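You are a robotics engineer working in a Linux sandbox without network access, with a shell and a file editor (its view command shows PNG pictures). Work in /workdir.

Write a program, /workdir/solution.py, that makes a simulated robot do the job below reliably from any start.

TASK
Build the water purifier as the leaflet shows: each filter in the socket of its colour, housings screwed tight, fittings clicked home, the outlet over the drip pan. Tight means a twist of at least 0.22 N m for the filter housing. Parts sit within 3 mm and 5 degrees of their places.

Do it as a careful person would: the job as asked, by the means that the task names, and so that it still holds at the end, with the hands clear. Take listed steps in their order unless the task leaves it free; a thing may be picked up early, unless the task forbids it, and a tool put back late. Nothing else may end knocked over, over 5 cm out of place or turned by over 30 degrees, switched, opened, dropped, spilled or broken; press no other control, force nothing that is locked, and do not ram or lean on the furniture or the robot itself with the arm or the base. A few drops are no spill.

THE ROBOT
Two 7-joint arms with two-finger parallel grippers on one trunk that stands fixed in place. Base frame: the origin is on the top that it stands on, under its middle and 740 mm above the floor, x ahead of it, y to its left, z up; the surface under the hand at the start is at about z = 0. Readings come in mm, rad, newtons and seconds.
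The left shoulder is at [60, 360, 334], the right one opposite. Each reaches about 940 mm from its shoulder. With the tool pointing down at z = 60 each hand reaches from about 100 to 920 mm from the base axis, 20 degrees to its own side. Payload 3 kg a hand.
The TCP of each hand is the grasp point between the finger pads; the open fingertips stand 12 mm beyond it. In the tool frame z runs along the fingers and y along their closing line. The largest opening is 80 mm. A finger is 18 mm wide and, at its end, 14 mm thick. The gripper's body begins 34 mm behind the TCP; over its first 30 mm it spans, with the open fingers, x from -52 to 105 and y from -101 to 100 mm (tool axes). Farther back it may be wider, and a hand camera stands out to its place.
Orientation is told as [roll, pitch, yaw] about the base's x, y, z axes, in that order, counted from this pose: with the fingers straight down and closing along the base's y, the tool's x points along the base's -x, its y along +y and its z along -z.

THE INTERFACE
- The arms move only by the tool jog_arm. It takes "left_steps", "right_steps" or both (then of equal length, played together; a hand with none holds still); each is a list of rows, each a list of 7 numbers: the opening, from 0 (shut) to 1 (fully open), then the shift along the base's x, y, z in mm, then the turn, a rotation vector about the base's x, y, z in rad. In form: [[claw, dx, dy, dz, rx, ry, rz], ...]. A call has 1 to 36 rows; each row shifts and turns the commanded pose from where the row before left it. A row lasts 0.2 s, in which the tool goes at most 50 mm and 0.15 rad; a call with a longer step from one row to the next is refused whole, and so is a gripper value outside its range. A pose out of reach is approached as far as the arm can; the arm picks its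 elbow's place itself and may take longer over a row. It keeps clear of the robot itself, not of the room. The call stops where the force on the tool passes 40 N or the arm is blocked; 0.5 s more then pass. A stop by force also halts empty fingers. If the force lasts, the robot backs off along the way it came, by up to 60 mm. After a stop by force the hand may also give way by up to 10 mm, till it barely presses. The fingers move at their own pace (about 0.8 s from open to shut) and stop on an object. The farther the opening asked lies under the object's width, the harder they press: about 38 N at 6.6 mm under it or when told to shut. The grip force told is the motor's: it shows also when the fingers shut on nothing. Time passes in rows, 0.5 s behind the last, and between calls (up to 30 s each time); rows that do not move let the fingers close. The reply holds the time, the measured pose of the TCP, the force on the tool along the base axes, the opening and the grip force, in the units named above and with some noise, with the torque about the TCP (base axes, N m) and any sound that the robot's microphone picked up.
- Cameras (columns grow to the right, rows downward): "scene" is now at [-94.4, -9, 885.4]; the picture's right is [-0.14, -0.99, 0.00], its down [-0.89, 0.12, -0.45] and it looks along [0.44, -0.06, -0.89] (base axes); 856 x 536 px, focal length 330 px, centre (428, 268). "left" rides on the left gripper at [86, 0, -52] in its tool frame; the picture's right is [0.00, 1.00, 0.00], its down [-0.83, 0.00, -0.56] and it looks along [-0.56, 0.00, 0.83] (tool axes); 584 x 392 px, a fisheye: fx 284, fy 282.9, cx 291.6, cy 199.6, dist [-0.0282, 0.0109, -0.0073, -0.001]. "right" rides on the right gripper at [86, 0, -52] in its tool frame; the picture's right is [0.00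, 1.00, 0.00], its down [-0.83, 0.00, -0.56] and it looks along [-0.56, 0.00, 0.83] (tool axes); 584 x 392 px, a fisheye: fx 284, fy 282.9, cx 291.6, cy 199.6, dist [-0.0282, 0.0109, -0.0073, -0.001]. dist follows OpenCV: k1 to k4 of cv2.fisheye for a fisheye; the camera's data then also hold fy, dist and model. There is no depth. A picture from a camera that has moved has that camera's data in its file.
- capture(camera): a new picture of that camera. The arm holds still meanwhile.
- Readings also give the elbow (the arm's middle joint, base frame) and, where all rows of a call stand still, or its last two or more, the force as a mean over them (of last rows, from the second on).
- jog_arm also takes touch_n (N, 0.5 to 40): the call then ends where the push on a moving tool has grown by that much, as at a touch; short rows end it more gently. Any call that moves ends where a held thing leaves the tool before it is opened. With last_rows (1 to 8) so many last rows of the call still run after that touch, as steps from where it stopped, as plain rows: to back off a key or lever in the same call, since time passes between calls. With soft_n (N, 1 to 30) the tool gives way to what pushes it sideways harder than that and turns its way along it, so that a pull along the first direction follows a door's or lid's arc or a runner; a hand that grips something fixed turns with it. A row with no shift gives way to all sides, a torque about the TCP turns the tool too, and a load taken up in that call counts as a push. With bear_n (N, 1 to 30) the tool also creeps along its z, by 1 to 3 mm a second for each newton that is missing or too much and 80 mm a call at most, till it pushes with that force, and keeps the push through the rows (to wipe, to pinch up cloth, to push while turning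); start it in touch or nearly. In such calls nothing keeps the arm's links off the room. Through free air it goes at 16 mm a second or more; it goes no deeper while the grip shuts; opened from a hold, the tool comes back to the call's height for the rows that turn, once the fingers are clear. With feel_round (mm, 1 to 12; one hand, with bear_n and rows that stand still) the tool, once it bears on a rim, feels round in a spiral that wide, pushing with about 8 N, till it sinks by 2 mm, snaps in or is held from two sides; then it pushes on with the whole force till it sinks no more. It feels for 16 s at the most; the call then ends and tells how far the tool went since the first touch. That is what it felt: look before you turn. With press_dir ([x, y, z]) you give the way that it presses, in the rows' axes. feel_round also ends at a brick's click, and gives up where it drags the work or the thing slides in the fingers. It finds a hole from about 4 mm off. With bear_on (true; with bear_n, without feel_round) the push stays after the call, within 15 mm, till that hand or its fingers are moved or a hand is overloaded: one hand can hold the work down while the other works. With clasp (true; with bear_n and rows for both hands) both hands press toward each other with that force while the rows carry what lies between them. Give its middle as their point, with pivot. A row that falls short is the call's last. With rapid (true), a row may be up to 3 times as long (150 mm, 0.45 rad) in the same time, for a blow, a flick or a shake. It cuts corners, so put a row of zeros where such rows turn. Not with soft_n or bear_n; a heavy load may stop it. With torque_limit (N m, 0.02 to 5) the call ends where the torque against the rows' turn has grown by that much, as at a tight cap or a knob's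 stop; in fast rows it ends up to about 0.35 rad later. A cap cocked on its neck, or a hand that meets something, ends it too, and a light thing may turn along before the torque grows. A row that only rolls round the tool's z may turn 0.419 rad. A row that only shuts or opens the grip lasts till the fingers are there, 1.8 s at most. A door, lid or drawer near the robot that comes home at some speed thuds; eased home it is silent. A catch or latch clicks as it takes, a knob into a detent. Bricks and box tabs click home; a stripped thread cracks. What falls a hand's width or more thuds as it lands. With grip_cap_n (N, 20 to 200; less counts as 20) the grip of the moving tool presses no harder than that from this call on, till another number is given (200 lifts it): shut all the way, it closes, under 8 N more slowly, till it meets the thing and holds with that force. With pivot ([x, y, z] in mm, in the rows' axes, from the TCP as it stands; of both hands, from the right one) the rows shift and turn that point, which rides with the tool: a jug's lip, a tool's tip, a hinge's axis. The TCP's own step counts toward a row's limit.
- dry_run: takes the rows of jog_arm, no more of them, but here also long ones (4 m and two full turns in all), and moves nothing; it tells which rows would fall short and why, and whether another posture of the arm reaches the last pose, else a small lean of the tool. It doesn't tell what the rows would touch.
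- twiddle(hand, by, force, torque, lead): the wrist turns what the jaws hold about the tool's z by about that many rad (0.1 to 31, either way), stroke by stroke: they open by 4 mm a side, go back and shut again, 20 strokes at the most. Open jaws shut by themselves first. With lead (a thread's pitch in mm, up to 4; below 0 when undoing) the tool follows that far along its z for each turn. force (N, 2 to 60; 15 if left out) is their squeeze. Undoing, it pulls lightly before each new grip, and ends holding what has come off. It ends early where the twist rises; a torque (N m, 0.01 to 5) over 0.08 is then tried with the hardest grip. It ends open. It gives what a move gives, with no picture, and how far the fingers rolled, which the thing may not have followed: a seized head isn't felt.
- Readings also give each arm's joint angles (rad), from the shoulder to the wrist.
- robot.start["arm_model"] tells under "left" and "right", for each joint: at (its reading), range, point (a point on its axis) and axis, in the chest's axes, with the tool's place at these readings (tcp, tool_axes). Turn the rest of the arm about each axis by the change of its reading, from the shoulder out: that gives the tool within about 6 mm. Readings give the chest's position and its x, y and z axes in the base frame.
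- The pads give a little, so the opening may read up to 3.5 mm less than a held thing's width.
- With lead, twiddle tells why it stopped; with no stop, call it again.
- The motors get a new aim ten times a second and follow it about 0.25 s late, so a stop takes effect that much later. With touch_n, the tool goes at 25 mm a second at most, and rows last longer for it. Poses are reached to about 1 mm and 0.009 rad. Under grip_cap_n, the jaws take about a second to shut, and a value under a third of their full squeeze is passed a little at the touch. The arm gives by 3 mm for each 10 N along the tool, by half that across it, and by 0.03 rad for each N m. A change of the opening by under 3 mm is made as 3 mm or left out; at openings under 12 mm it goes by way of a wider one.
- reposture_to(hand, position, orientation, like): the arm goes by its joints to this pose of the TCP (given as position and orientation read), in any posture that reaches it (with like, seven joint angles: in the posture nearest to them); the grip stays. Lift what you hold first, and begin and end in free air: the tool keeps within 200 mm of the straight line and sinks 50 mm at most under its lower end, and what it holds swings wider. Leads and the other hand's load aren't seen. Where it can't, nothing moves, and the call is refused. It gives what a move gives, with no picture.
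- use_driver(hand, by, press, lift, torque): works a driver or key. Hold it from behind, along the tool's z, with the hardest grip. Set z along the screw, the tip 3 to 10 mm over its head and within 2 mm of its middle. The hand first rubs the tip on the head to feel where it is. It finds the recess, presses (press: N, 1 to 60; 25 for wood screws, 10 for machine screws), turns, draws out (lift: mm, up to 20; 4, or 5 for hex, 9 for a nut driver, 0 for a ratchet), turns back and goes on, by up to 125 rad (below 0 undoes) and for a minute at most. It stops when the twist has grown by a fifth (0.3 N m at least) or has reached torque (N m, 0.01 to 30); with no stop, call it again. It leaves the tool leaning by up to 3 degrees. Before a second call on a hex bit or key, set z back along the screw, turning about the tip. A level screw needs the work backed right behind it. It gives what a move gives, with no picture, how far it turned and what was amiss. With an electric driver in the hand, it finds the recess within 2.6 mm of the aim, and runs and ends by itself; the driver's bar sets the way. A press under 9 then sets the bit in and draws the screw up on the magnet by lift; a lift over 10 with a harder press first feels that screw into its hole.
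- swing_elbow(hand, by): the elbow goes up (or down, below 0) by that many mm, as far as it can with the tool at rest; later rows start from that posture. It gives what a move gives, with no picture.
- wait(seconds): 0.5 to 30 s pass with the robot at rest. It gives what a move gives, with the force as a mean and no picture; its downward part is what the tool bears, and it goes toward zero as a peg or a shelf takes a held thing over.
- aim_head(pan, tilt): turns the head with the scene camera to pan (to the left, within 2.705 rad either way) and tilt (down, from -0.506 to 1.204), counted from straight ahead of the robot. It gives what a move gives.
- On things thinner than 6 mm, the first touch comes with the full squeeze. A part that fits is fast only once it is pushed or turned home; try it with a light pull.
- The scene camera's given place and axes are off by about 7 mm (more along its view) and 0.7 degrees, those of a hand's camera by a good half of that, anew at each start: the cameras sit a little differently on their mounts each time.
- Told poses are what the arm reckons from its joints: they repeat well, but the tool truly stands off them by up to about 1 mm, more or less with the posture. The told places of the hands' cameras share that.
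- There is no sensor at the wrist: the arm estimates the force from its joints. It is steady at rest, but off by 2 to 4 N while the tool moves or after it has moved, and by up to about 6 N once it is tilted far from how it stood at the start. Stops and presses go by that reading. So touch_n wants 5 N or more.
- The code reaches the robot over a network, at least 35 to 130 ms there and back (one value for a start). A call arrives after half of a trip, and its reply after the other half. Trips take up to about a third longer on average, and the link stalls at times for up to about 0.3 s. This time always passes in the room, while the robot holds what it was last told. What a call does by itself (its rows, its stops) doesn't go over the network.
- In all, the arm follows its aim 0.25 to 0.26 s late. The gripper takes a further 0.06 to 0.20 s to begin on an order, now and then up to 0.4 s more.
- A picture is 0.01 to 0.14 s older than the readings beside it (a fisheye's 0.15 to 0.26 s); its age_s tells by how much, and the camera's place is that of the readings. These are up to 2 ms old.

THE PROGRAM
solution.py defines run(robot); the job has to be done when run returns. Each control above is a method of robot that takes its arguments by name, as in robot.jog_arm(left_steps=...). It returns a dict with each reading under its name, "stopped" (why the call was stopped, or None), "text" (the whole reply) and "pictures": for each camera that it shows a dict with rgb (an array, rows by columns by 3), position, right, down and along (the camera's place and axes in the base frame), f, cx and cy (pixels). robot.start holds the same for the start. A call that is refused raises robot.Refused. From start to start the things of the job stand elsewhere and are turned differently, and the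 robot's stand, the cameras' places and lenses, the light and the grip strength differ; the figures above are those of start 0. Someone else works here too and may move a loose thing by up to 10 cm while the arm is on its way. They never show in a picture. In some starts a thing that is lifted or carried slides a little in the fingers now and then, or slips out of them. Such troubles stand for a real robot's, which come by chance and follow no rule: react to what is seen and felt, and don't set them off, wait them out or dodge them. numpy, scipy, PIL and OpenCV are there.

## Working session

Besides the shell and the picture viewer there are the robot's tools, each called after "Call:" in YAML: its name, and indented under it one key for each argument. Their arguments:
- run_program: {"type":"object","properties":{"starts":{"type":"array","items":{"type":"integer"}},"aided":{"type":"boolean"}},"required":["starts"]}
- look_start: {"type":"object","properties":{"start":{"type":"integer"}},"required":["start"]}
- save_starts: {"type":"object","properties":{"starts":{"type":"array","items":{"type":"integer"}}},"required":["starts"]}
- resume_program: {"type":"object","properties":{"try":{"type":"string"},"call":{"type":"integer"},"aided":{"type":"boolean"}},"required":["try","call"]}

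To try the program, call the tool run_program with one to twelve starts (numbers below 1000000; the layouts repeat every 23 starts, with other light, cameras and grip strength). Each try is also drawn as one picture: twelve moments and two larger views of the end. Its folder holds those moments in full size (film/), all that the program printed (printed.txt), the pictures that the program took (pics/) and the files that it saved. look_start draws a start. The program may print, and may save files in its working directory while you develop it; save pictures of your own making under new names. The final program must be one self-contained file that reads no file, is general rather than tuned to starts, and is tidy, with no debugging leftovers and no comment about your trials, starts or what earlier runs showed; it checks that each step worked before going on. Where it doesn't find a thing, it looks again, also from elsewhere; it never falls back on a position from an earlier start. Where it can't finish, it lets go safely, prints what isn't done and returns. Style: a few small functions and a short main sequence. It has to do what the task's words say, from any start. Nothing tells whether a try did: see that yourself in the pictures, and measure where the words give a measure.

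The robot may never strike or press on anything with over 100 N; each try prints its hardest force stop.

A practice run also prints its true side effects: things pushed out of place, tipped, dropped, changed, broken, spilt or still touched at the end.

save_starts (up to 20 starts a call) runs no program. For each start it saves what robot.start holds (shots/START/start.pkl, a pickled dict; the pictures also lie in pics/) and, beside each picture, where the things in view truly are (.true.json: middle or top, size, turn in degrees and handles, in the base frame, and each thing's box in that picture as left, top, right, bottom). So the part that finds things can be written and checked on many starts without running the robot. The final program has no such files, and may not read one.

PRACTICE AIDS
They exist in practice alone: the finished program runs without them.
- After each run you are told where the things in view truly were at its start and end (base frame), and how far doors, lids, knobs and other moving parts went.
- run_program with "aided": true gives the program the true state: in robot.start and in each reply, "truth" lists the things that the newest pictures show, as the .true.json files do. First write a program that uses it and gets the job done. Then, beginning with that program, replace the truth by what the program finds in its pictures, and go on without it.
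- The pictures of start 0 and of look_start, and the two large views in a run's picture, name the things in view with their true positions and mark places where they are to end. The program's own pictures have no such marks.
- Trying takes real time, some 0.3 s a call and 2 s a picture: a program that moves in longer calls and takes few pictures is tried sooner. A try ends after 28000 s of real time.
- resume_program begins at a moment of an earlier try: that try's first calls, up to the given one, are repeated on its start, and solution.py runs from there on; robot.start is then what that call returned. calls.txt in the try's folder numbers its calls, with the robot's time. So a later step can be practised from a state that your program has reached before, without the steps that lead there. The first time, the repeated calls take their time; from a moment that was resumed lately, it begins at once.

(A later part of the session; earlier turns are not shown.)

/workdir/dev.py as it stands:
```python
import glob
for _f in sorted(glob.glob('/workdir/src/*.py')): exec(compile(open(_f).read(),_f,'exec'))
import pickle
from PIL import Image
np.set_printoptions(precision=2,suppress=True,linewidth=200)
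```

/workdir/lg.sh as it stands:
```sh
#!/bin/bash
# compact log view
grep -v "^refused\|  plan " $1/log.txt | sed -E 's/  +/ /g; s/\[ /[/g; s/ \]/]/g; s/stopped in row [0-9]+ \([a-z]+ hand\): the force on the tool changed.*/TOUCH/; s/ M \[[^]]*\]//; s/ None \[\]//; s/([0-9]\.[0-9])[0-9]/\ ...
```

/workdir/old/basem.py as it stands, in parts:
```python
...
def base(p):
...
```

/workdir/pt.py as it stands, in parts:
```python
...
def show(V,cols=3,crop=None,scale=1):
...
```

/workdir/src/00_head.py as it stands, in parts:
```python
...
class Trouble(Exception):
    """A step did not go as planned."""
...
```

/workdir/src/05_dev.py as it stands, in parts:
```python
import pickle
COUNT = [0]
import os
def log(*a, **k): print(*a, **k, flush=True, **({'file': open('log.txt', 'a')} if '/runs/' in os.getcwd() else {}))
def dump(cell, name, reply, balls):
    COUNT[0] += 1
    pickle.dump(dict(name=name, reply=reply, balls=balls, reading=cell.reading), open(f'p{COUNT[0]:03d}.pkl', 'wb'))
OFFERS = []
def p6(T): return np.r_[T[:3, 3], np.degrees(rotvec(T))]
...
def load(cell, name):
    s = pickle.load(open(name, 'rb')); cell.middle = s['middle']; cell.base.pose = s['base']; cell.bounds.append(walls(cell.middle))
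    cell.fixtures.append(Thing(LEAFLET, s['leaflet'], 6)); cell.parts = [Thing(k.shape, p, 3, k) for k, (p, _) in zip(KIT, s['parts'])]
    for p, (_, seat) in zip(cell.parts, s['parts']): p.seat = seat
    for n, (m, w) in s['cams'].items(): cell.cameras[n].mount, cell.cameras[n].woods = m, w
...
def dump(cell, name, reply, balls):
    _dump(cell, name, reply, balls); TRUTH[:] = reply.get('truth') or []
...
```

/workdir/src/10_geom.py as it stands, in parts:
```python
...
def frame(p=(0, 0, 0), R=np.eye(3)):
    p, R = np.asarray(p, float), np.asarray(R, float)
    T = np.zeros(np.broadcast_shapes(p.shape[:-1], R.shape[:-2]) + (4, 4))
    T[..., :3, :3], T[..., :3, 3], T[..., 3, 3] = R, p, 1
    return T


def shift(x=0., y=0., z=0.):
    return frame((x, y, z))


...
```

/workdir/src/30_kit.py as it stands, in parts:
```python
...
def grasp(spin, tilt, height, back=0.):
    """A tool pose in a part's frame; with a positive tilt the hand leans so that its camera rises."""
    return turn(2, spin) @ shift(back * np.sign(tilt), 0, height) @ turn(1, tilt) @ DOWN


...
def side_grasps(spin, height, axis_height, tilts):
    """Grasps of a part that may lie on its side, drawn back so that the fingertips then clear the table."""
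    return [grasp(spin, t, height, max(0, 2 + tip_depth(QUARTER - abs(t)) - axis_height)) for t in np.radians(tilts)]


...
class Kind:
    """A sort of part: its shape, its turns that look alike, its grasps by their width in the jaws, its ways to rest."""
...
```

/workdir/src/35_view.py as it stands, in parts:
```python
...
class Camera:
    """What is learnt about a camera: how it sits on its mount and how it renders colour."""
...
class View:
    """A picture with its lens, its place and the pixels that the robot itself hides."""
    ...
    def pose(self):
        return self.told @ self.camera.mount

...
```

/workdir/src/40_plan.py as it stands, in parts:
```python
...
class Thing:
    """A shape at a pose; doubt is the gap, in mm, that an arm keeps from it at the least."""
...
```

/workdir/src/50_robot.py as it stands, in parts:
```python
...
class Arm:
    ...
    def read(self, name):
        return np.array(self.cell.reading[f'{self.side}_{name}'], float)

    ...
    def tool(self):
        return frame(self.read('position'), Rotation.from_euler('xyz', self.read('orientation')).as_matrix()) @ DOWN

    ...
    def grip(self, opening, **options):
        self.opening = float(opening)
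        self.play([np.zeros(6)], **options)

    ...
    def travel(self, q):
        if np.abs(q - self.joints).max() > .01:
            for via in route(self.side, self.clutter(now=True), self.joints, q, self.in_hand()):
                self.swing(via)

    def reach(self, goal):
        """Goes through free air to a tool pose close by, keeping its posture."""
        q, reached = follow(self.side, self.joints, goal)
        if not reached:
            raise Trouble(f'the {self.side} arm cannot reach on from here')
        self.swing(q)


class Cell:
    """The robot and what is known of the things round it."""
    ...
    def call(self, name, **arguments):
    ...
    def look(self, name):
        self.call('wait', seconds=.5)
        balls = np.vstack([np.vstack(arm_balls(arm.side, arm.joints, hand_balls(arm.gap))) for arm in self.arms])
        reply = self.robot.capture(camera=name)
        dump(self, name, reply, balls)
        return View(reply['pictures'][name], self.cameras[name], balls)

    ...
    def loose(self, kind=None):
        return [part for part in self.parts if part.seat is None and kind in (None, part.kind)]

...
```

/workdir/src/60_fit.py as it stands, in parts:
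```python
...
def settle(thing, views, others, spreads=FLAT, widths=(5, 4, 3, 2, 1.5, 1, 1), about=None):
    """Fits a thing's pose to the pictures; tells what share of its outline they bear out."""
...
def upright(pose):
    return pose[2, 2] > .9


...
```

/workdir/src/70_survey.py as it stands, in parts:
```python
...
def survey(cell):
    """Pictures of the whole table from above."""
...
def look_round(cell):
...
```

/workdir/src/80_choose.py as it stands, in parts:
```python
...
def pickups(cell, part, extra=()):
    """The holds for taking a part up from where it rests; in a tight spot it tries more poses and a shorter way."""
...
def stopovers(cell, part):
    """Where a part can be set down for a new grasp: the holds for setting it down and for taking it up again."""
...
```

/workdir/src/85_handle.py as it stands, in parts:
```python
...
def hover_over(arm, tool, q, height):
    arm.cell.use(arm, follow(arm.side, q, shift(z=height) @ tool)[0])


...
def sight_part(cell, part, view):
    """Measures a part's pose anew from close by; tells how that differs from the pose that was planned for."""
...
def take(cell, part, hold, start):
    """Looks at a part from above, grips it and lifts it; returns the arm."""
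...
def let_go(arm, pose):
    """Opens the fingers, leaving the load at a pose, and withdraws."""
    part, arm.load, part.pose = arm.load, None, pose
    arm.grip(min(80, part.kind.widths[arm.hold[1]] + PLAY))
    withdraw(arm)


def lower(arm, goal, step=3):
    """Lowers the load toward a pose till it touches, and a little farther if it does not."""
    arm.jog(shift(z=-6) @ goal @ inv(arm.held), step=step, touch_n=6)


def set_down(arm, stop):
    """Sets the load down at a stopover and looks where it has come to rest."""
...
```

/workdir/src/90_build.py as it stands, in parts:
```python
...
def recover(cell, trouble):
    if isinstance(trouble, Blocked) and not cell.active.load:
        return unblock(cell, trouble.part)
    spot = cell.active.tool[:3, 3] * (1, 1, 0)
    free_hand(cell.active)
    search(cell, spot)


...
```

View /workdir/v/a.png

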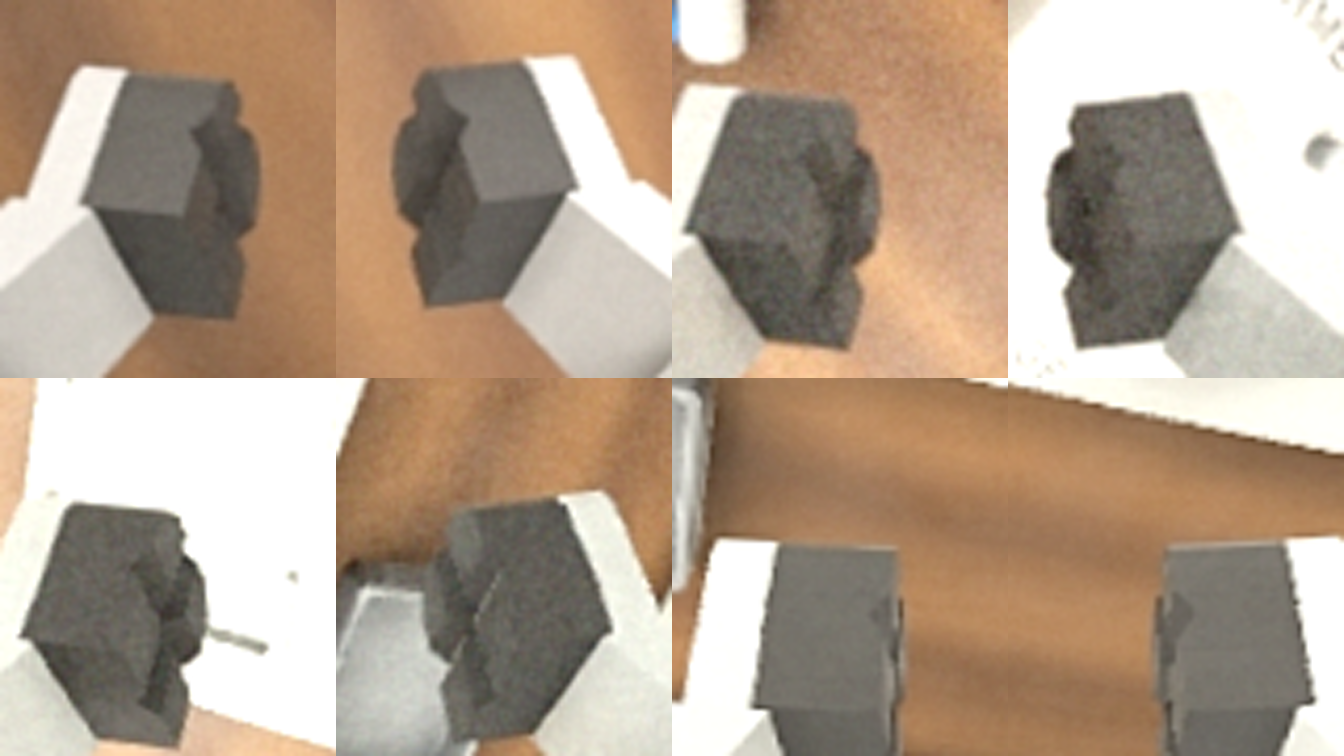

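```bash
cd /workdir
python - <<'E'
s=open('src/05_dev.py').read()
s=s.replace("pickle.dump(dict(name=name, reply=reply, balls=balls, reading=cell.reading),","pickle.dump(dict(name=name, reply=reply, balls=balls, reading=cell.reading, tag=TAG[:], base=cell.base.pose, parts=[(p.pose, p.seat) for p in cell.parts],\n        loads={a.side: (cell.parts.index(a.load), a.held, a.hold) for a in cell.arms if a.load}, cams={n: (c.mount, c.woods) for n, c in cell.cameras.items()}),")
s=s.replace("COUNT = [0]","COUNT = [0]; TAG = []")
open('src/05_dev.py','w').write(s)
E
cat > solution.py <<'E'
import sys; sys.path.insert(0,'/workdir')
from dev import *
import dev, traceback, os, dv
def regrasp(grips):
    k=Kind('jumper', JUMPER.shape, HALF_TURN, grips, JUMPER.rests[1:], (0,-.22,.22))
    JUMPER.widths, JUMPER.grasps, JUMPER.hands = k.widths, k.grasps, k.hands
def meas(arm, tag, start):
    TAG[:]=[tag]; v=arm.cell.look(arm.side); g=Thing(JUMPER.shape, arm.tool@start, 0, JUMPER)
    s=settle(g,[v],[],(4,.3,4,.05,.1,.08),(10,7,5,3,2,1.5,1),arm.tool)
    return inv(arm.tool)@g.pose, s
def cycle(cell, part, G, cap, name):
    regrasp({57:[G]}); part.failed=[]
    start=pickups(cell,part)
    if not np.isfinite(start.costs.min()): log(name,'no grasp'); return
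    hold=np.unravel_index(start.costs.argmin(),start.costs.shape); arm=cell.arms[hold[0]]
    arm.grip(72); hover_over(arm,start.poses[hold]@G,start.q[hold],start.hover)
    TAG[:]=['sight']; pose=sight_part(cell,part,cell.look(arm.side))@start.poses[hold]
    arm.reach(shift(z=30)@pose@G); arm.go(pose@G,touch_n=8); arm.grip(0,grip_cap_n=cap)
    g0=arm.gap; f0=float(arm.read('finger_force'))
    if g0<53: log('R',name,cap,'FLIP',g0); raise Trouble('flip')
    arm.load,arm.held,arm.hold=part,inv(arm.tool)@pose,hold
    ref,s0=meas(arm,'ref '+name,arm.held)
    arm.jog(shift(z=start.hover)@arm.tool,step=25); q0=arm.joints
    q1=q0+np.array([-.35 if q0[0]>0 else .35,-.3,0,0,.3,.4,-.9 if q0[6]>-.8 else .9])
    try: arm.travel(np.clip(q1,LIMITS[0]+.2,LIMITS[1]-.2))
    except Trouble as e:
        if not arm.load: raise
        log('nt',e)
    cell.call('wait',seconds=4); arm.travel(q0)
    arm.reach(shift(z=25)@pose@inv(arm.held))
    end,s1=meas(arm,'end '+name,ref)
    log('R',name,arm.side,'cap',cap,'f',f0,'gap',g0,arm.gap,'ref',p6(inv(arm.held)@ref).round(1),'%.1f'%s0,'chg',p6(inv(ref)@end).round(1),'%.1f'%s1)
    lower(arm,pose); let_go(arm,pose); TAG[:]=['after']; sight_part(cell,part,cell.look(arm.side))
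def run(robot):
    s=int(os.getcwd().split('start')[-1]); cell=Cell(robot)
    f=f'/workdir/runs/023_start{s}/survey.pkl'
    if os.path.exists(f):
        load(cell,f)
        for arm in cell.arms:
            x,y,z=arm.tool[:3,3]; arm.jog(shift(min(0,560-x),0,max(0,450-z))@arm.tool,step=40)
        for arm in cell.arms: arm.travel(PARKED)
    else: look_round(cell)
    keep=JUMPER.widths,JUMPER.grasps,JUMPER.hands
    J=sorted(cell.loose(JUMPER),key=lambda p:pickups(cell,p).costs[:,:16].min())
    def guard(f,*a):
        try: f(*a)
        except Trouble as e:
            log('!!',e)
            try: recover(cell,e)
            except Trouble as e: log('!!!',e)
    def standup(part):
        JUMPER.widths,JUMPER.grasps,JUMPER.hands=keep
        start=pickups(cell,part); stops=[d for d,u in stopovers(cell,part) if upright(u.poses[0,0])]
        tot=np.array([start.costs+d.costs for d in stops]); k,*hold=np.unravel_index(tot.argmin(),tot.shape)
        if np.isfinite(tot.min()): set_down(take(cell,part,tuple(hold),start),stops[k])
        else: log('no standup')
    for rep in range(2):
        for tilt,back,cap in ((-45,0,20),(-45,0,200),(-55,0,20),(-55,0,200),(55,0,20),(-45,1,20)):
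            G=side_grasps(QUARTER,21.5 if not back else 15,9.5+back,(tilt,))[0]
            L=[p for p in cell.loose(JUMPER) if p.pose is not None and not upright(p.pose)]; regrasp({57:[G]})
            if L: guard(cycle,cell,min(L,key=lambda p:pickups(cell,p).costs.min()),G,cap,f'lying{tilt}/{back}')
    for rep in range(3):
        for h,cap in ((23,200),(23,20),(19,200),(19,20),(15,200),(15,20)):
            for p in J:
                if not any(p.pose is not None and upright(p.pose) for p in J) and p.pose is not None: guard(standup,p)
            U=[p for p in J if p.pose is not None and upright(p.pose)]
            if U: guard(cycle,cell,U[0],grasp(QUARTER,0,h),cap,f'top{h}')
E
python -c "import solution"
```

```text
(no output)
```

Call:
run_program:
  starts: [5,0,2]

```text
start 5: the program ran to its end; ended at 928 s after 650 calls; force stops 0; side effects: none; picture: runs/024_start5/film.png
truly, at the start (base frame, mm): purifier base middle [335.0, 250.0, 31.0], turned -90.0 degrees; gasket middle [118.0, 467.0, 4.0], turned 131.0 degrees; sediment filter middle [184.0, 18.0, 48.0], turned -79.0 degrees; gasket middle [97.0, 134.0, 4.0], turned -117.0 degrees; carbon filter middle [383.0, 647.0, 48.0], turned 162.0 degrees; gasket middle [413.0, 764.0, 4.0], turned 101.0 degrees; membrane filter middle [183.0, 371.0, 48.0], turned -113.0 degrees; gasket middle [138.0, -122.0, 4.0], turned 11.0 degrees; mineral filter middle [317.0, -317.0, 48.0], turned -131.0 degrees; drip pan middle [306.0, -33.0, 9.0], turned 0.0 degrees; drip grid middle [492.0, 270.0, 10.0], turned 109.0 degrees; filter housing middle [304.0, 548.0, 29.0], turned 16.0 degrees; filter housing middle [509.0, 146.0, 29.0], turned 9.0 degrees; filter housing middle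 [562.0, 554.0, 29.0], turned 152.0 degrees; filter housing middle [420.0, -94.0, 29.0], turned -13.0 degrees; pressure gauge middle [225.0, -56.0, 13.0], turned 57.0 degrees
truly, at the end (base frame, mm): purifier base middle [335.0, 250.0, 31.0], turned -90.0 degrees; gasket middle [118.0, 467.0, 4.0], turned 131.0 degrees; sediment filter middle [184.0, 18.0, 48.0], turned -79.0 degrees; gasket middle [97.0, 134.0, 4.0], turned -117.0 degrees; carbon filter middle [383.0, 647.0, 48.0], turned 162.0 degrees; gasket middle [413.0, 764.0, 4.0], turned 101.0 degrees; membrane filter middle [183.0, 371.0, 48.0], turned -113.0 degrees; gasket middle [138.0, -122.0, 4.0], turned 11.0 degrees; mineral filter middle [317.0, -317.0, 48.0], turned -131.0 degrees; drip pan middle [306.0, -33.0, 9.0], turned 0.0 degrees; drip grid middle [492.0, 270.0, 10.0], turned 109.0 degrees; filter housing middle [304.0, 548.0, 29.0], turned 16.0 degrees; filter housing middle [509.0, 146.0, 29.0], turned 9.0 degrees; filter housing middle [562.0, 554.0, 29.0], turned 152.0 degrees; filter housing middle [420.0, -94.0, 29.0], turned -13.0 degrees; pressure gauge middle [225.0, -56.0, 13.0], turned 57.0 degrees

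start 0: the program ran to its end; ended at 865 s after 622 calls; force stops 1, the hardest at 40 N; side effects: none; picture: runs/024_start0/film.png
truly, at the start (base frame, mm): purifier base middle [335.0, -150.0, 31.0], turned -90.0 degrees; gasket middle [222.0, 152.0, 4.0], turned 126.0 degrees; sediment filter middle [475.0, -150.0, 48.0], turned -61.0 degrees; gasket middle [162.0, -126.0, 4.0], turned -73.0 degrees; carbon filter middle [407.0, 145.0, 48.0], turned -2.0 degrees; gasket middle [123.0, -27.0, 4.0], turned 76.0 degrees; membrane filter middle [368.0, 82.0, 48.0], turned -120.0 degrees; gasket middle [143.0, -585.0, 4.0], turned 117.0 degrees; mineral filter middle [503.0, -351.0, 48.0], turned 84.0 degrees; drip pan middle [412.0, -464.0, 9.0], turned 74.0 degrees; drip grid middle [491.0, 84.0, 10.0], turned -29.0 degrees; filter housing middle [458.0, 217.0, 29.0], turned -17.0 degrees; filter housing middle [535.0, -479.0, 29.0], turned 6.0 degrees; filter housing middle [589.0, 202.0, 29.0], turned -70.0 degrees; filter housing middle [293.0, -397.0, 29.0], turned -3.0 degrees; pressure gauge middle [176.0, -374.0, 13.0], turned -160.0 degrees
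truly, at the end (base frame, mm): purifier base middle [335.0, -150.0, 31.0], turned -90.0 degrees; gasket middle [222.0, 152.0, 4.0], turned 126.0 degrees; sediment filter middle [475.0, -150.0, 48.0], turned -61.0 degrees; gasket middle [162.0, -126.0, 4.0], turned -73.0 degrees; carbon filter middle [407.0, 145.0, 48.0], turned -2.0 degrees; gasket middle [123.0, -27.0, 4.0], turned 76.0 degrees; membrane filter middle [368.0, 82.0, 48.0], turned -120.0 degrees; gasket middle [143.0, -585.0, 4.0], turned 117.0 degrees; mineral filter middle [503.0, -351.0, 48.0], turned 84.0 degrees; drip pan middle [412.0, -464.0, 9.0], turned 74.0 degrees; drip grid middle [491.0, 84.0, 10.0], turned -29.0 degrees; filter housing middle [458.0, 217.0, 29.0], turned -17.0 degrees; filter housing middle [535.0, -479.0, 29.0], turned 6.0 degrees; filter housing middle [589.0, 202.0, 29.0], turned -70.0 degrees; filter housing middle [293.0, -397.0, 29.0], turned -3.0 degrees; flow knob middle [495.0, -4.0, 10.0], turned 88.0 degrees

start 2: the program ran to its end; ended at 610 s after 468 calls; force stops 3, the hardest at 40 N; side effects: none; picture: runs/024_start2/film.png
truly, at the start (base frame, mm): purifier base middle [323.0, -71.0, 31.0], turned -91.0 degrees; gasket middle [341.0, 480.0, 4.0], turned -148.0 degrees; sediment filter middle [421.0, -536.0, 48.0], turned 79.0 degrees; gasket middle [490.0, -56.0, 4.0], turned 24.0 degrees; carbon filter middle [237.0, 344.0, 48.0], turned 117.0 degrees; gasket middle [290.0, 191.0, 4.0], turned 37.0 degrees; membrane filter middle [296.0, 292.0, 48.0], turned 82.0 degrees; gasket middle [495.0, -445.0, 4.0], turned -44.0 degrees; mineral filter middle [397.0, -302.0, 48.0], turned 103.0 degrees; drip pan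 middle [479.0, -220.0, 9.0], turned -87.0 degrees; drip grid middle [495.0, 133.0, 10.0], turned -20.0 degrees; filter housing middle [165.0, 189.0, 29.0], turned -6.0 degrees; filter housing middle [246.0, -383.0, 29.0], turned 110.0 degrees; filter housing middle [477.0, 289.0, 29.0], turned 132.0 degrees; filter housing middle [249.0, -514.0, 29.0], turned -157.0 degrees; pressure gauge middle [338.0, -393.0, 13.0], turned -54.0 degrees
truly, at the end (base frame, mm): purifier base middle [323.0, -71.0, 31.0], turned -91.0 degrees; gasket middle [341.0, 480.0, 4.0], turned -148.0 degrees; sediment filter middle [421.0, -536.0, 48.0], turned 79.0 degrees; gasket middle [490.0, -56.0, 4.0], turned 24.0 degrees; carbon filter middle [237.0, 344.0, 48.0], turned 117.0 degrees; gasket middle [290.0, 191.0, 4.0], turned 37.0 degrees; membrane filter middle [296.0, 292.0, 48.0], turned 82.0 degrees; gasket middle [495.0, -445.0, 4.0], turned -44.0 degrees; mineral filter middle [397.0, -302.0, 48.0], turned 103.0 degrees; drip pan middle [479.0, -220.0, 9.0], turned -87.0 degrees; drip grid middle [495.0, 133.0, 10.0], turned -20.0 degrees; filter housing middle [165.0, 189.0, 29.0], turned -6.0 degrees; filter housing middle [246.0, -383.0, 29.0], turned 110.0 degrees; filter housing middle [477.0, 289.0, 29.0], turned 132.0 degrees; filter housing middle [249.0, -514.0, 29.0], turned -157.0 degrees; pressure gauge middle [338.0, -393.0, 13.0], turned -54.0 degrees
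```

```bash
cd /workdir; for s in 5 0 2; do echo == $s; ./lg.sh runs/024_start$s 190 | grep "^R\|!!\|no \|\* \|^nt"; done
```

```text
== 5
R lying-45/0 left cap 20 f 17.2 gap 58.0 58.0 ref [0. -0.2 0.3 -0.6 0.1 -0.5] 0.9 chg [0. -0.3 -0.4 0. 0. -0.1] 0.9
R lying-45/0 left cap 200 f 37.4 gap 57.6 57.6 ref [-0. -0.1 0. -0.6 0. 0.2] 0.9 chg [-0.1 -0. -0. -0.4 -0.2 0.7] 0.9
R lying-55/0 left cap 20 f 18.1 gap 58.0 58.0 ref [-0.2 0.3 0.5 0. 0.2 0.3] 0.9 chg [0.4 -0.2 -0.2 -0.3 0.1 -0.7] 0.9
R lying-55/0 left cap 200 f 38.4 gap 57.6 57.6 ref [0.1 0.4 0.5 0.4 -0.2 0.1] 0.9 chg [-0.4 -0.2 -0. -0.6 -0.1 0.7] 0.9
lying55/0 no grasp
R lying-45/1 left cap 20 f 18.0 gap 58.1 58.1 ref [0.1 0.3 0. 0. -0.2 -0.1] 0.8 chg [-0.1 -0.1 0.3 -0.4 -0.2 0.7] 0.9
R lying-45/0 left cap 20 f 17.9 gap 58.0 58.0 ref [-0.3 -0.1 0.1 -0.9 -0.1 0.9] 0.9 chg [0.2 -0. -0.1 -0.4 0.2 -0.8] 0.9
R lying-45/0 left cap 200 f 37.7 gap 55.9 55.9 ref [-0.1 0.5 -0.7 2.1 0.5 0.9] 0.9 chg [0.1 0.2 0. -0.6 -0.2 1.] 0.9
 * jog_arm t230 stopped in row 4 (left hand): the held thing left the tool; the commanded pose is now the measured one []
!! the jumper slipped out of the fingers
R lying-55/0 left cap 200 f 37.8 gap 57.6 57.6 ref [0.6 -0.2 0.6 -0.1 0.5 -2.] 0.9 chg [0.5 -0.5 -0.4 -0.2 -0.4 1.1] 0.9
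lying55/0 no grasp
R lying-45/1 left cap 20 f 17.8 gap 58.1 58.1 ref [0.1 0.3 -0.2 0.4 -0.1 0.2] 0.9 chg [0. -0. 0. -0.6 -0.2 0.5] 0.9
R top23 left cap 200 f 37.4 gap 57.6 57.6 ref [-0.8 0.4 -0.1 -0.1 0.8 1.2] 0.8 chg [-0.1 -0.2 -0.3 -2.7 -0.4 -0.8] 0.9
R top23 left cap 20 f 18.3 gap 56.3 56.3 ref [0.3 -0.4 -0.4 -3.4 -0.3 -1.3] 0.6 chg [-0.3 -0.1 -0.3 1.1 0.5 1.2] 0.8
R top19 left cap 200 f 37.8 gap 57.8 57.8 ref [-0.4 0.5 -0.4 -0.4 0.4 0.6] 0.8 chg [0.4 -0.2 -0.3 -1.8 -0.3 -0.8] 0.9
R top19 left cap 20 f 17.5 gap 58.1 58.1 ref [-0.5 0.9 -0.6 -0.2 0.5 1.] 0.8 chg [-0.3 -0.4 -0.1 -1.2 -0.3 -0.4] 0.9
R top15 left cap 200 f 38.9 gap 58.0 57.8 ref [0.5 0.9 -1. -2.4 -0.8 -2.9] 0.6 chg [0.2 -0.8 -0.1 -1.3 0.3 6.9] 0.9
R top15 left cap 20 f 17.5 gap 58.5 58.5 ref [-0.5 1.1 -1.2 -2.1 0.7 1.7] 0.7 chg [-0.1 -0.5 -0.1 -1.4 0.1 -0.6] 0.9
R top23 left cap 200 f 37.9 gap 57.6 55.9 ref [-0.5 0.7 -0.7 0.6 0.5 0.9] 0.8 chg [-0.3 0. -1.4 0.3 0.1 -0.3] 0.9
R top23 left cap 20 f 18.1 gap 56.3 55.9 ref [-0.4 1. -1. 0.7 0.6 1.2] 0.7 chg [0.2 -0.2 -0.4 -0.3 -0.6 6.1] 0.9
R top19 left cap 200 f 37.6 gap 57.8 57.8 ref [-0.2 1.1 -1.2 -0.6 0.4 0.9] 0.7 chg [-0. -0.1 -0.1 -0.5 0. -0.5] 0.9
R top19 left cap 20 f 17.1 gap 58.0 58.0 ref [0.2 0.2 -1.1 -2.2 -0.4 -1.6] 0.6 chg [-0.2 0.1 -0.5 -1. 0.6 1.6] 0.8
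R top15 left cap 200 f 37.6 gap 58.0 58.0 ref [-0.6 1.4 -1.2 -2. 1. 2.4] 0.6 chg [0.1 -0.7 0.3 -0.8 -0.4 -1.8] 0.8
R top15 left cap 20 f 18.0 gap 58.3 58.3 ref [0.5 1.1 -1.6 -2.8 -0.7 -2.1] 0.6 chg [0. -0.6 0.2 -0.2 0.5 1.6] 0.8
R top23 left cap 200 f 38.4 gap 55.9 55.9 ref [-0. 1.2 -1. 0.7 0.1 0.5] 0.7 chg [-0. -0.3 -0.2 -0.4 -0. -0.1] 0.9
R top23 left cap 20 f 18.8 gap 56.3 56.3 ref [-0.1 0.8 -1.2 -0.1 0.2 0.6] 0.7 chg [0.3 -0.5 -0.5 -2.7 -0.4 -0.8] 0.9
R top19 left cap 200 f 38.0 gap 57.6 57.6 ref [-0.8 1.2 -1.3 0.3 0.9 1.5] 0.8 chg [0.1 -0.8 -0.1 -1.8 -0.6 -1.2] 0.8
R top19 left cap 20 f 17.0 gap 58.0 58.0 ref [0.2 0.4 -1.3 -1.8 -0.1 -0.6] 0.7 chg [-0. -0. 0. -0.9 0.2 0.8] 0.8
R top15 left cap 200 f 38.1 gap 58.0 58.0 ref [-0. 1.2 -1.7 -1.8 0.1 -0.4] 0.6 chg [0.2 -0.6 0.1 -1.2 -0.2 -0.8] 0.8
!! the left arm was hindered: it took another posture
== 0
R lying-45/0 right cap 20 f 18.7 gap 62.1 62.1 ref [0.2 0.2 -0.2 -1.7 -2.1 3.3] 0.2 chg [0.1 0.5 0.4 -0.4 -0.8 1.6] 0.2
R lying-45/0 right cap 200 f 37.6 gap 61.7 61.7 ref [0. 2.4 -0.4 -1. -1.6 3.2] 0.1 chg [0.2 -0.2 0.7 -0.5 -1.5 2.] 0.2
R lying-55/0 right cap 20 f 18.0 gap 57.5 57.5 ref [-0.6 -0.8 -0.2 -0.1 0.5 0.9] 0.8 chg [-0.1 -0. -0.2 -0.4 -0. 0.1] 0.9
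 * jog_arm t109 stopped in row 1 (right hand): the force on the tool passed its limit at 40 N (the readings are from after the stop); the commanded pose is now the me []
R lying-55/0 right cap 200 f 36.0 gap 56.4 56.3 ref [-1.1 -1.3 -0.9 2.8 -1.3 6.2] 0.8 chg [-0.1 0.6 -0.1 -1.3 1. -5.] 0.9
lying55/0 no grasp
R lying-45/1 right cap 20 f 18.2 gap 62.3 62.1 ref [0.1 3.1 -0.9 -0.6 -1.5 2.3] 0.2 chg [0.7 2.2 1.4 1.2 -5.7 4.5] 0.2
R lying-45/0 right cap 20 f 18.5 gap 62.1 62.1 ref [0.1 2.6 -0.3 0.7 -1.9 3.3] 0.2 chg [0.6 -0.4 0.6 0. -2.6 1.6] 0.2
R lying-45/0 right cap 200 f 37.7 gap 61.6 61.6 ref [0.1 2.4 -0.3 -2.3 -0.9 1.9] 0.2 chg [0.7 -1.3 0.5 -2.1 -3.1 2.2] 0.2
R lying-55/0 right cap 20 f 17.1 gap 57.9 57.9 ref [-0.4 -0.6 0.2 -0.1 -0.1 1.2] 0.9 chg [-0.3 0.2 -0.2 -0.8 0.2 -0.1] 0.9
R lying-55/0 right cap 200 f 33.7 gap 56.2 56.2 ref [-0.4 0.2 -0.8 1.7 -0.5 1.2] 0.8 chg [-0. -0.3 -0.1 -0.1 0.7 -1.9] 0.9
lying55/0 no grasp
R lying-45/1 right cap 20 f 17.3 gap 62.1 62.1 ref [0.1 2.1 -1.4 -1.3 -2.6 4.] 0.2 chg [0.6 -0.1 0.6 -1.1 -3.6 2.5] 0.2
R top23 right cap 200 f 37.8 gap 55.9 55.9 ref [-0.3 -0.5 0.6 1. 0.1 -0.] 0.7 chg [0. -0.1 -0. -0.8 -0.1 -0.2] 0.8
R top23 right cap 20 f 17.4 gap 58.0 58.0 ref [-0.3 -0. 0.6 1.2 0.1 -0.2] 0.8 chg [0.1 0.1 0.2 -0.4 -0.3 -0.2] 0.9
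R top19 right cap 200 f 38.2 gap 57.8 57.8 ref [0.2 0.4 0.3 -0.4 -0.4 -0.8] 0.7 chg [0. -0. -0.4 -1.5 0.2 0.5] 0.9
R top19 right cap 20 f 17.0 gap 58.1 58.1 ref [-0.8 -0.2 0.1 -1.2 1.2 2.6] 0.6 chg [0.2 0.2 -0.4 0.9 -0.8 -1.8] 0.8
R top15 right cap 200 f 37.6 gap 58.0 58.0 ref [-0.7 0.6 0.3 1.3 0.9 1.] 0.7 chg [0.3 0.1 -0.9 -3.9 -1. -1.3] 0.9
R top15 right cap 20 f 18.0 gap 58.3 58.3 ref [-0.4 0.7 -0.2 0.9 0.6 0.5] 0.7 chg [0. -0.1 -0.4 -3.2 -0.4 -0.7] 0.8
R top23 right cap 200 f 37.6 gap 57.6 57.6 ref [-0.3 0.5 -0.4 1. 0.2 -0.1] 0.7 chg [0.1 0.2 0.1 -0.1 -0.2 -0.] 0.9
R top23 right cap 20 f 18.7 gap 56.2 56.2 ref [-0.5 0.4 -0.3 0.9 0.3 0.3] 0.7 chg [0.3 0. -0.1 -1. -0.5 -0.7] 0.9
R top19 right cap 200 f 37.4 gap 57.6 57.6 ref [-0.2 0.7 -0.6 1.3 0.1 -0.4] 0.7 chg [0.4 -0. -0.2 -1.9 -0.5 -0.4] 0.9
R top19 right cap 20 f 17.1 gap 58.0 58.0 ref [-0.3 0.6 -0.6 1.2 0.2 0.] 0.7 chg [-0. 0.3 -0. -0.5 -0.1 -0.1] 0.9
R top15 right cap 200 f 38.2 gap 58.0 58.0 ref [-0.3 0.9 -1. 0.6 0.4 0.3] 0.7 chg [-0.2 -0. -0.1 -1.8 -0.1 -0.2] 0.8
R top15 right cap 20 f 17.6 gap 58.4 58.4 ref [-0.9 0. -0.6 -1.1 1.5 3.1] 0.6 chg [0.2 0.8 -0.2 0.1 -1. -2.6] 0.8
R top23 right cap 200 f 37.8 gap 55.9 55.9 ref [0.2 1.2 -1. 0.2 -0.3 -0.9] 0.7 chg [0.3 -0.5 0.1 0. 0. 0.1] 0.9
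R top23 right cap 20 f 18.1 gap 56.2 56.2 ref [-0.1 0.7 -0.9 0.4 -0. -0.2] 0.7 chg [0.2 0.2 -0.1 -0.7 -0.2 -0.1] 0.8
R top19 right cap 200 f 38.6 gap 57.6 57.6 ref [-0. 1.1 -1.1 -0.1 0. -0.4] 0.7 chg [0.1 -0.4 -0.5 -2.2 -0.1 0.] 0.8
R top19 right cap 20 f 17.9 gap 58.0 58.0 ref [-0.4 0.9 -0.6 1.5 0.6 0.5] 0.7 chg [0.3 -0. -0.8 -2.1 -0.7 -0.8] 0.8
R top15 right cap 200 f 38.1 gap 58.0 58.0 ref [-0.4 0.7 -0.9 1.4 0.7 0.5] 0.7 chg [0.2 -0.1 -0.3 -4. -0.5 -0.7] 0.8
R top15 right cap 20 f 17.2 gap 58.4 58.4 ref [-0.7 0.6 -0.5 1.1 0.9 1.] 0.7 chg [-0.2 0.3 -0.3 -1.2 -0.3 -0.4] 0.9
== 2
lying-45/0 no grasp
lying-45/0 no grasp
R lying-55/0 right cap 20 f 18.6 gap 58.5 55.8 ref [2.9 -0.1 -2. 2.6 -11. 4.2] 0.8 chg [-2. 2. -2.4 -2.2 6.6 -4.4] 0.8
R lying-55/0 right cap 200 f 28.6 gap 56.4 56.4 ref [-0.2 0.3 0.4 -0.2 0.1 0.2] 0.9 chg [0.1 -0.4 0.1 -0.4 0. 0.] 0.9
lying55/0 no grasp
lying-45/1 no grasp
lying-45/0 no grasp
lying-45/0 no grasp
R lying-55/0 right cap 20 f 18.2 gap 57.0 57.0 ref [0.2 0.7 0.2 0. 0.1 -0.7] 0.8 chg [0. -0.3 0. -0.6 -0.5 1.3] 0.9
R lying-55/0 right cap 200 f 28.6 gap 56.7 56.7 ref [0.6 -0.1 0.4 0.1 0.2 -1.5] 0.8 chg [0.1 0.1 0.4 -0.7 -0.3 1.4] 0.9
lying55/0 no grasp
lying-45/1 no grasp
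R top23 right cap 200 f 29.1 gap 57.6 57.6 ref [-0.4 0. -0.4 -0.3 0. -0.2] 0.7 chg [-0. 0.2 0.1 -1.2 -0.2 -0.1] 0.8
R top23 right cap 20 f 17.8 gap 57.9 57.9 ref [-0.4 0.4 -0.5 0.6 0.2 0.] 0.7 chg [-0.2 -0.1 -0.2 -0.1 -0.1 -0.1] 0.8
R top19 right cap 200 f 29.5 gap 57.9 57.9 ref [-0.2 0.9 -0.7 -0.7 0. -0.1] 0.7 chg [-0.2 0.2 0.1 -2.2 -0. 0.1] 0.8
!! the right arm was hindered: it took another posture
R top15 right cap 200 f 29.1 gap 58.2 58.2 ref [0.1 0.2 -1. -3.3 -0.3 -0.3] 0.7 chg [-0.2 0.1 0.2 0.2 0.3 0.7] 0.8
R top15 right cap 20 f 18.9 gap 58.2 58.2 ref [-0.5 0.8 -1. -1.1 0.2 0.3] 0.8 chg [-0.2 -0.2 0.3 -2.5 -0.3 -0.1] 0.8
R top23 right cap 200 f 29.0 gap 56.1 56.1 ref [-1.1 0.3 -0.7 -0.3 1.2 1.9] 0.7 chg [-0.1 -0. -0.2 -1.3 -0.5 -1.2] 0.8
!! the right arm was hindered: it took another posture
R top19 right cap 200 f 28.9 gap 57.6 57.6 ref [-0.4 0.7 -0.8 0.1 0.5 0.3] 0.7 chg [-0.2 -0.4 -0.1 -0.8 -0.3 -0.1] 0.8
R top19 right cap 20 f 18.5 gap 57.9 57.9 ref [-0.9 0.2 -0.8 -0.3 0.8 1.6] 0.7 chg [-0.5 0.2 0.1 1.3 -0.2 -0.8] 0.8
R top15 right cap 200 f 28.8 gap 58.2 58.2 ref [-0.6 0.7 -0.9 0.4 0.6 0.7] 0.7 chg [-0.1 -0.3 -0.4 -4. -0.5 -0.7] 0.8
R top15 right cap 20 f 18.9 gap 58.2 58.2 ref [-0.4 0.4 -1.2 -4. 0.2 0.3] 0.7 chg [-0.2 0.2 0. 0.4 -0.1 -0.1] 0.8
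 * jog_arm t468 stopped in row 1 (right hand): the force on the tool passed its limit at 40 N (the readings are from after the stop); the commanded pose is now the me []
 * wait t468 stopped (right hand): the force on the tool passed its limit at 40 N (the readings are from after the stop); the commanded pose is now the measured on []
R top23 right cap 200 f 29.1 gap 56.1 56.1 ref [-0.3 2.2 0. -0.3 0.2 0.8] 0.8 chg [0. -0.7 -0.6 -1.7 -0.4 -0.5] 0.9
 * jog_arm t483 stopped in row 11 (right hand): the force on the tool passed its limit at 40 N (the readings are from after the stop); the commanded pose is now the m []
!! the right arm was hindered: it took another posture
R top19 right cap 200 f 28.8 gap 57.6 57.6 ref [-0.3 0.8 -1.1 -0.1 0.1 0.] 0.7 chg [-0.3 -0.2 0.2 -0.7 0. -0.] 0.8
R top19 right cap 20 f 17.9 gap 57.9 57.9 ref [-0.1 0.6 -1.3 -0.8 -0.2 -0.6] 0.7 chg [-0.3 -0.3 -0.1 -1.9 0.3 0.6] 0.8
R top15 right cap 200 f 28.7 gap 58.2 58.2 ref [-0.9 0.5 -1. 0.6 0.7 0.6] 0.7 chg [-0. -0.1 0.1 -0.5 -0.7 -0.9] 0.8
R top15 right cap 20 f 19.0 gap 58.2 58.2 ref [-0.4 0.4 -0.8 -1.3 0.2 0.] 0.8 chg [-0.1 -0. -0.2 -2.1 -0.2 -0.3] 0.8
```

```bash
cd /workdir; python - <<'E'
s=open('pt.py').read()
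s+='''
def shots(d, sel=None):
    """views with the state that the program had when it took them"""
    for k,f in enumerate(sorted(glob.glob(d+'/p[0-9]*.pkl')),1):
        if sel is not None and not callable(sel) and k not in sel: continue
        r=pickle.load(open(f,'rb'))
        if callable(sel) and not sel(r): continue
        cam=Camera(); cam.mount,cam.woods=r['cams'][r['name']]
        v=View(r['reply']['pictures'][r['name']],cam,r['balls']); v.r=r; v.name=r['name']; v.truth=r['reply'].get('truth'); v.k=k; v.t=r['reading']['time']; v.tag=' '.join(r['tag'])
        if v.name!='scene': v.tool=frame(r['reading'][v.name+'_position'],Rotation.from_euler('xyz',r['reading'][v.name+'_orientation']).as_matrix())@DOWN
        v.parts=[Thing(kd.shape,p,3,kd) for kd,(p,_) in zip(KIT,r['parts'])]
        for p,(_,seat) in zip(v.parts,r['parts']): p.seat=seat
        v.base=Thing(BASE,r['base'],1.5); v.load=None
        if v.name in r['loads']: i,v.held,v.hold=r['loads'][v.name]; v.load=v.parts[i]; v.load.pose=v.tool@v.held
        yield v
'''
open('pt.py','w').write(s)
E
python -c "
from pt import *
V=list(shots('runs/024_start0',range(1,5)))+list(shots('runs/024_start2',range(1,5)))+list(shots('runs/024_start0',[13,14,15,16]))
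show(V,4,(150,130,434,370),1.15)
"; ./lg.sh runs/024_start0 190 | head -8;  ./lg.sh runs/024_start2 190 | grep -B3 -A2 "another"
```

```text
 sight jumper support [0.9 0.3] [-0.6 1.0 0.0] 
R lying-45/0 right cap 20 f 18.7 gap 62.1 62.1 ref [0.2 0.2 -0.2 -1.7 -2.1 3.3] 0.2 chg [0.1 0.5 0.4 -0.4 -0.8 1.6] 0.2
 sight jumper support [0.9 0.2] [5.3 3.7 0.0] 
 sight jumper support [0.9 0.3] [0.0 0.2 0.0] 
R lying-45/0 right cap 200 f 37.6 gap 61.7 61.7 ref [0. 2.4 -0.4 -1. -1.6 3.2] 0.1 chg [0.2 -0.2 0.7 -0.5 -1.5 2.] 0.2
 sight jumper support [0.9 0.2] [5.2 3.9 0.0] 
 sight jumper support [0.9 0.4] [-0.5 -1.0 0.0] 
R lying-55/0 right cap 20 f 18.0 gap 57.5 57.5 ref [-0.6 -0.8 -0.2 -0.1 0.5 0.9] 0.8 chg [-0.1 -0. -0.2 -0.4 -0. 0.1] 0.9
 sight jumper support [0.8] [-0.2 0.2 0.0] 
R top19 right cap 200 f 29.5 gap 57.9 57.9 ref [-0.2 0.9 -0.7 -0.7 0. -0.1] 0.7 chg [-0.2 0.2 0.1 -2.2 -0. 0.1] 0.8
 sight jumper support [0.8] [-0.0 -1.2 0.0] 
!! the right arm was hindered: it took another posture
 search 190 []
 sight jumper support [0.8] [0.0 0.1 0.0] 
--
 sight jumper support [0.8] [-0.1 -0.0 0.0] 
R top23 right cap 200 f 29.0 gap 56.1 56.1 ref [-1.1 0.3 -0.7 -0.3 1.2 1.9] 0.7 chg [-0.1 -0. -0.2 -1.3 -0.5 -1.2] 0.8
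 sight jumper support [0.8] [0.5 0.5 0.0] 
!! the right arm was hindered: it took another posture
 search 190 []
 sight jumper support [0.8] [-0.1 0.2 0.] 
--
R top23 right cap 200 f 29.1 gap 56.1 56.1 ref [-0.3 2.2 0. -0.3 0.2 0.8] 0.8 chg [0. -0.7 -0.6 -1.7 -0.4 -0.5] 0.9
 * jog_arm t483 stopped in row 11 (right hand): the force on the tool passed its limit at 40 N (the readings are from after the stop); the commanded pose is now the m []
 sight jumper support [0.8] [1.2 -0.9 0.] 
!! the right arm was hindered: it took another posture
 search 190 []
 sight jumper support [0.8] [-0.1 0.2 0.] 
```

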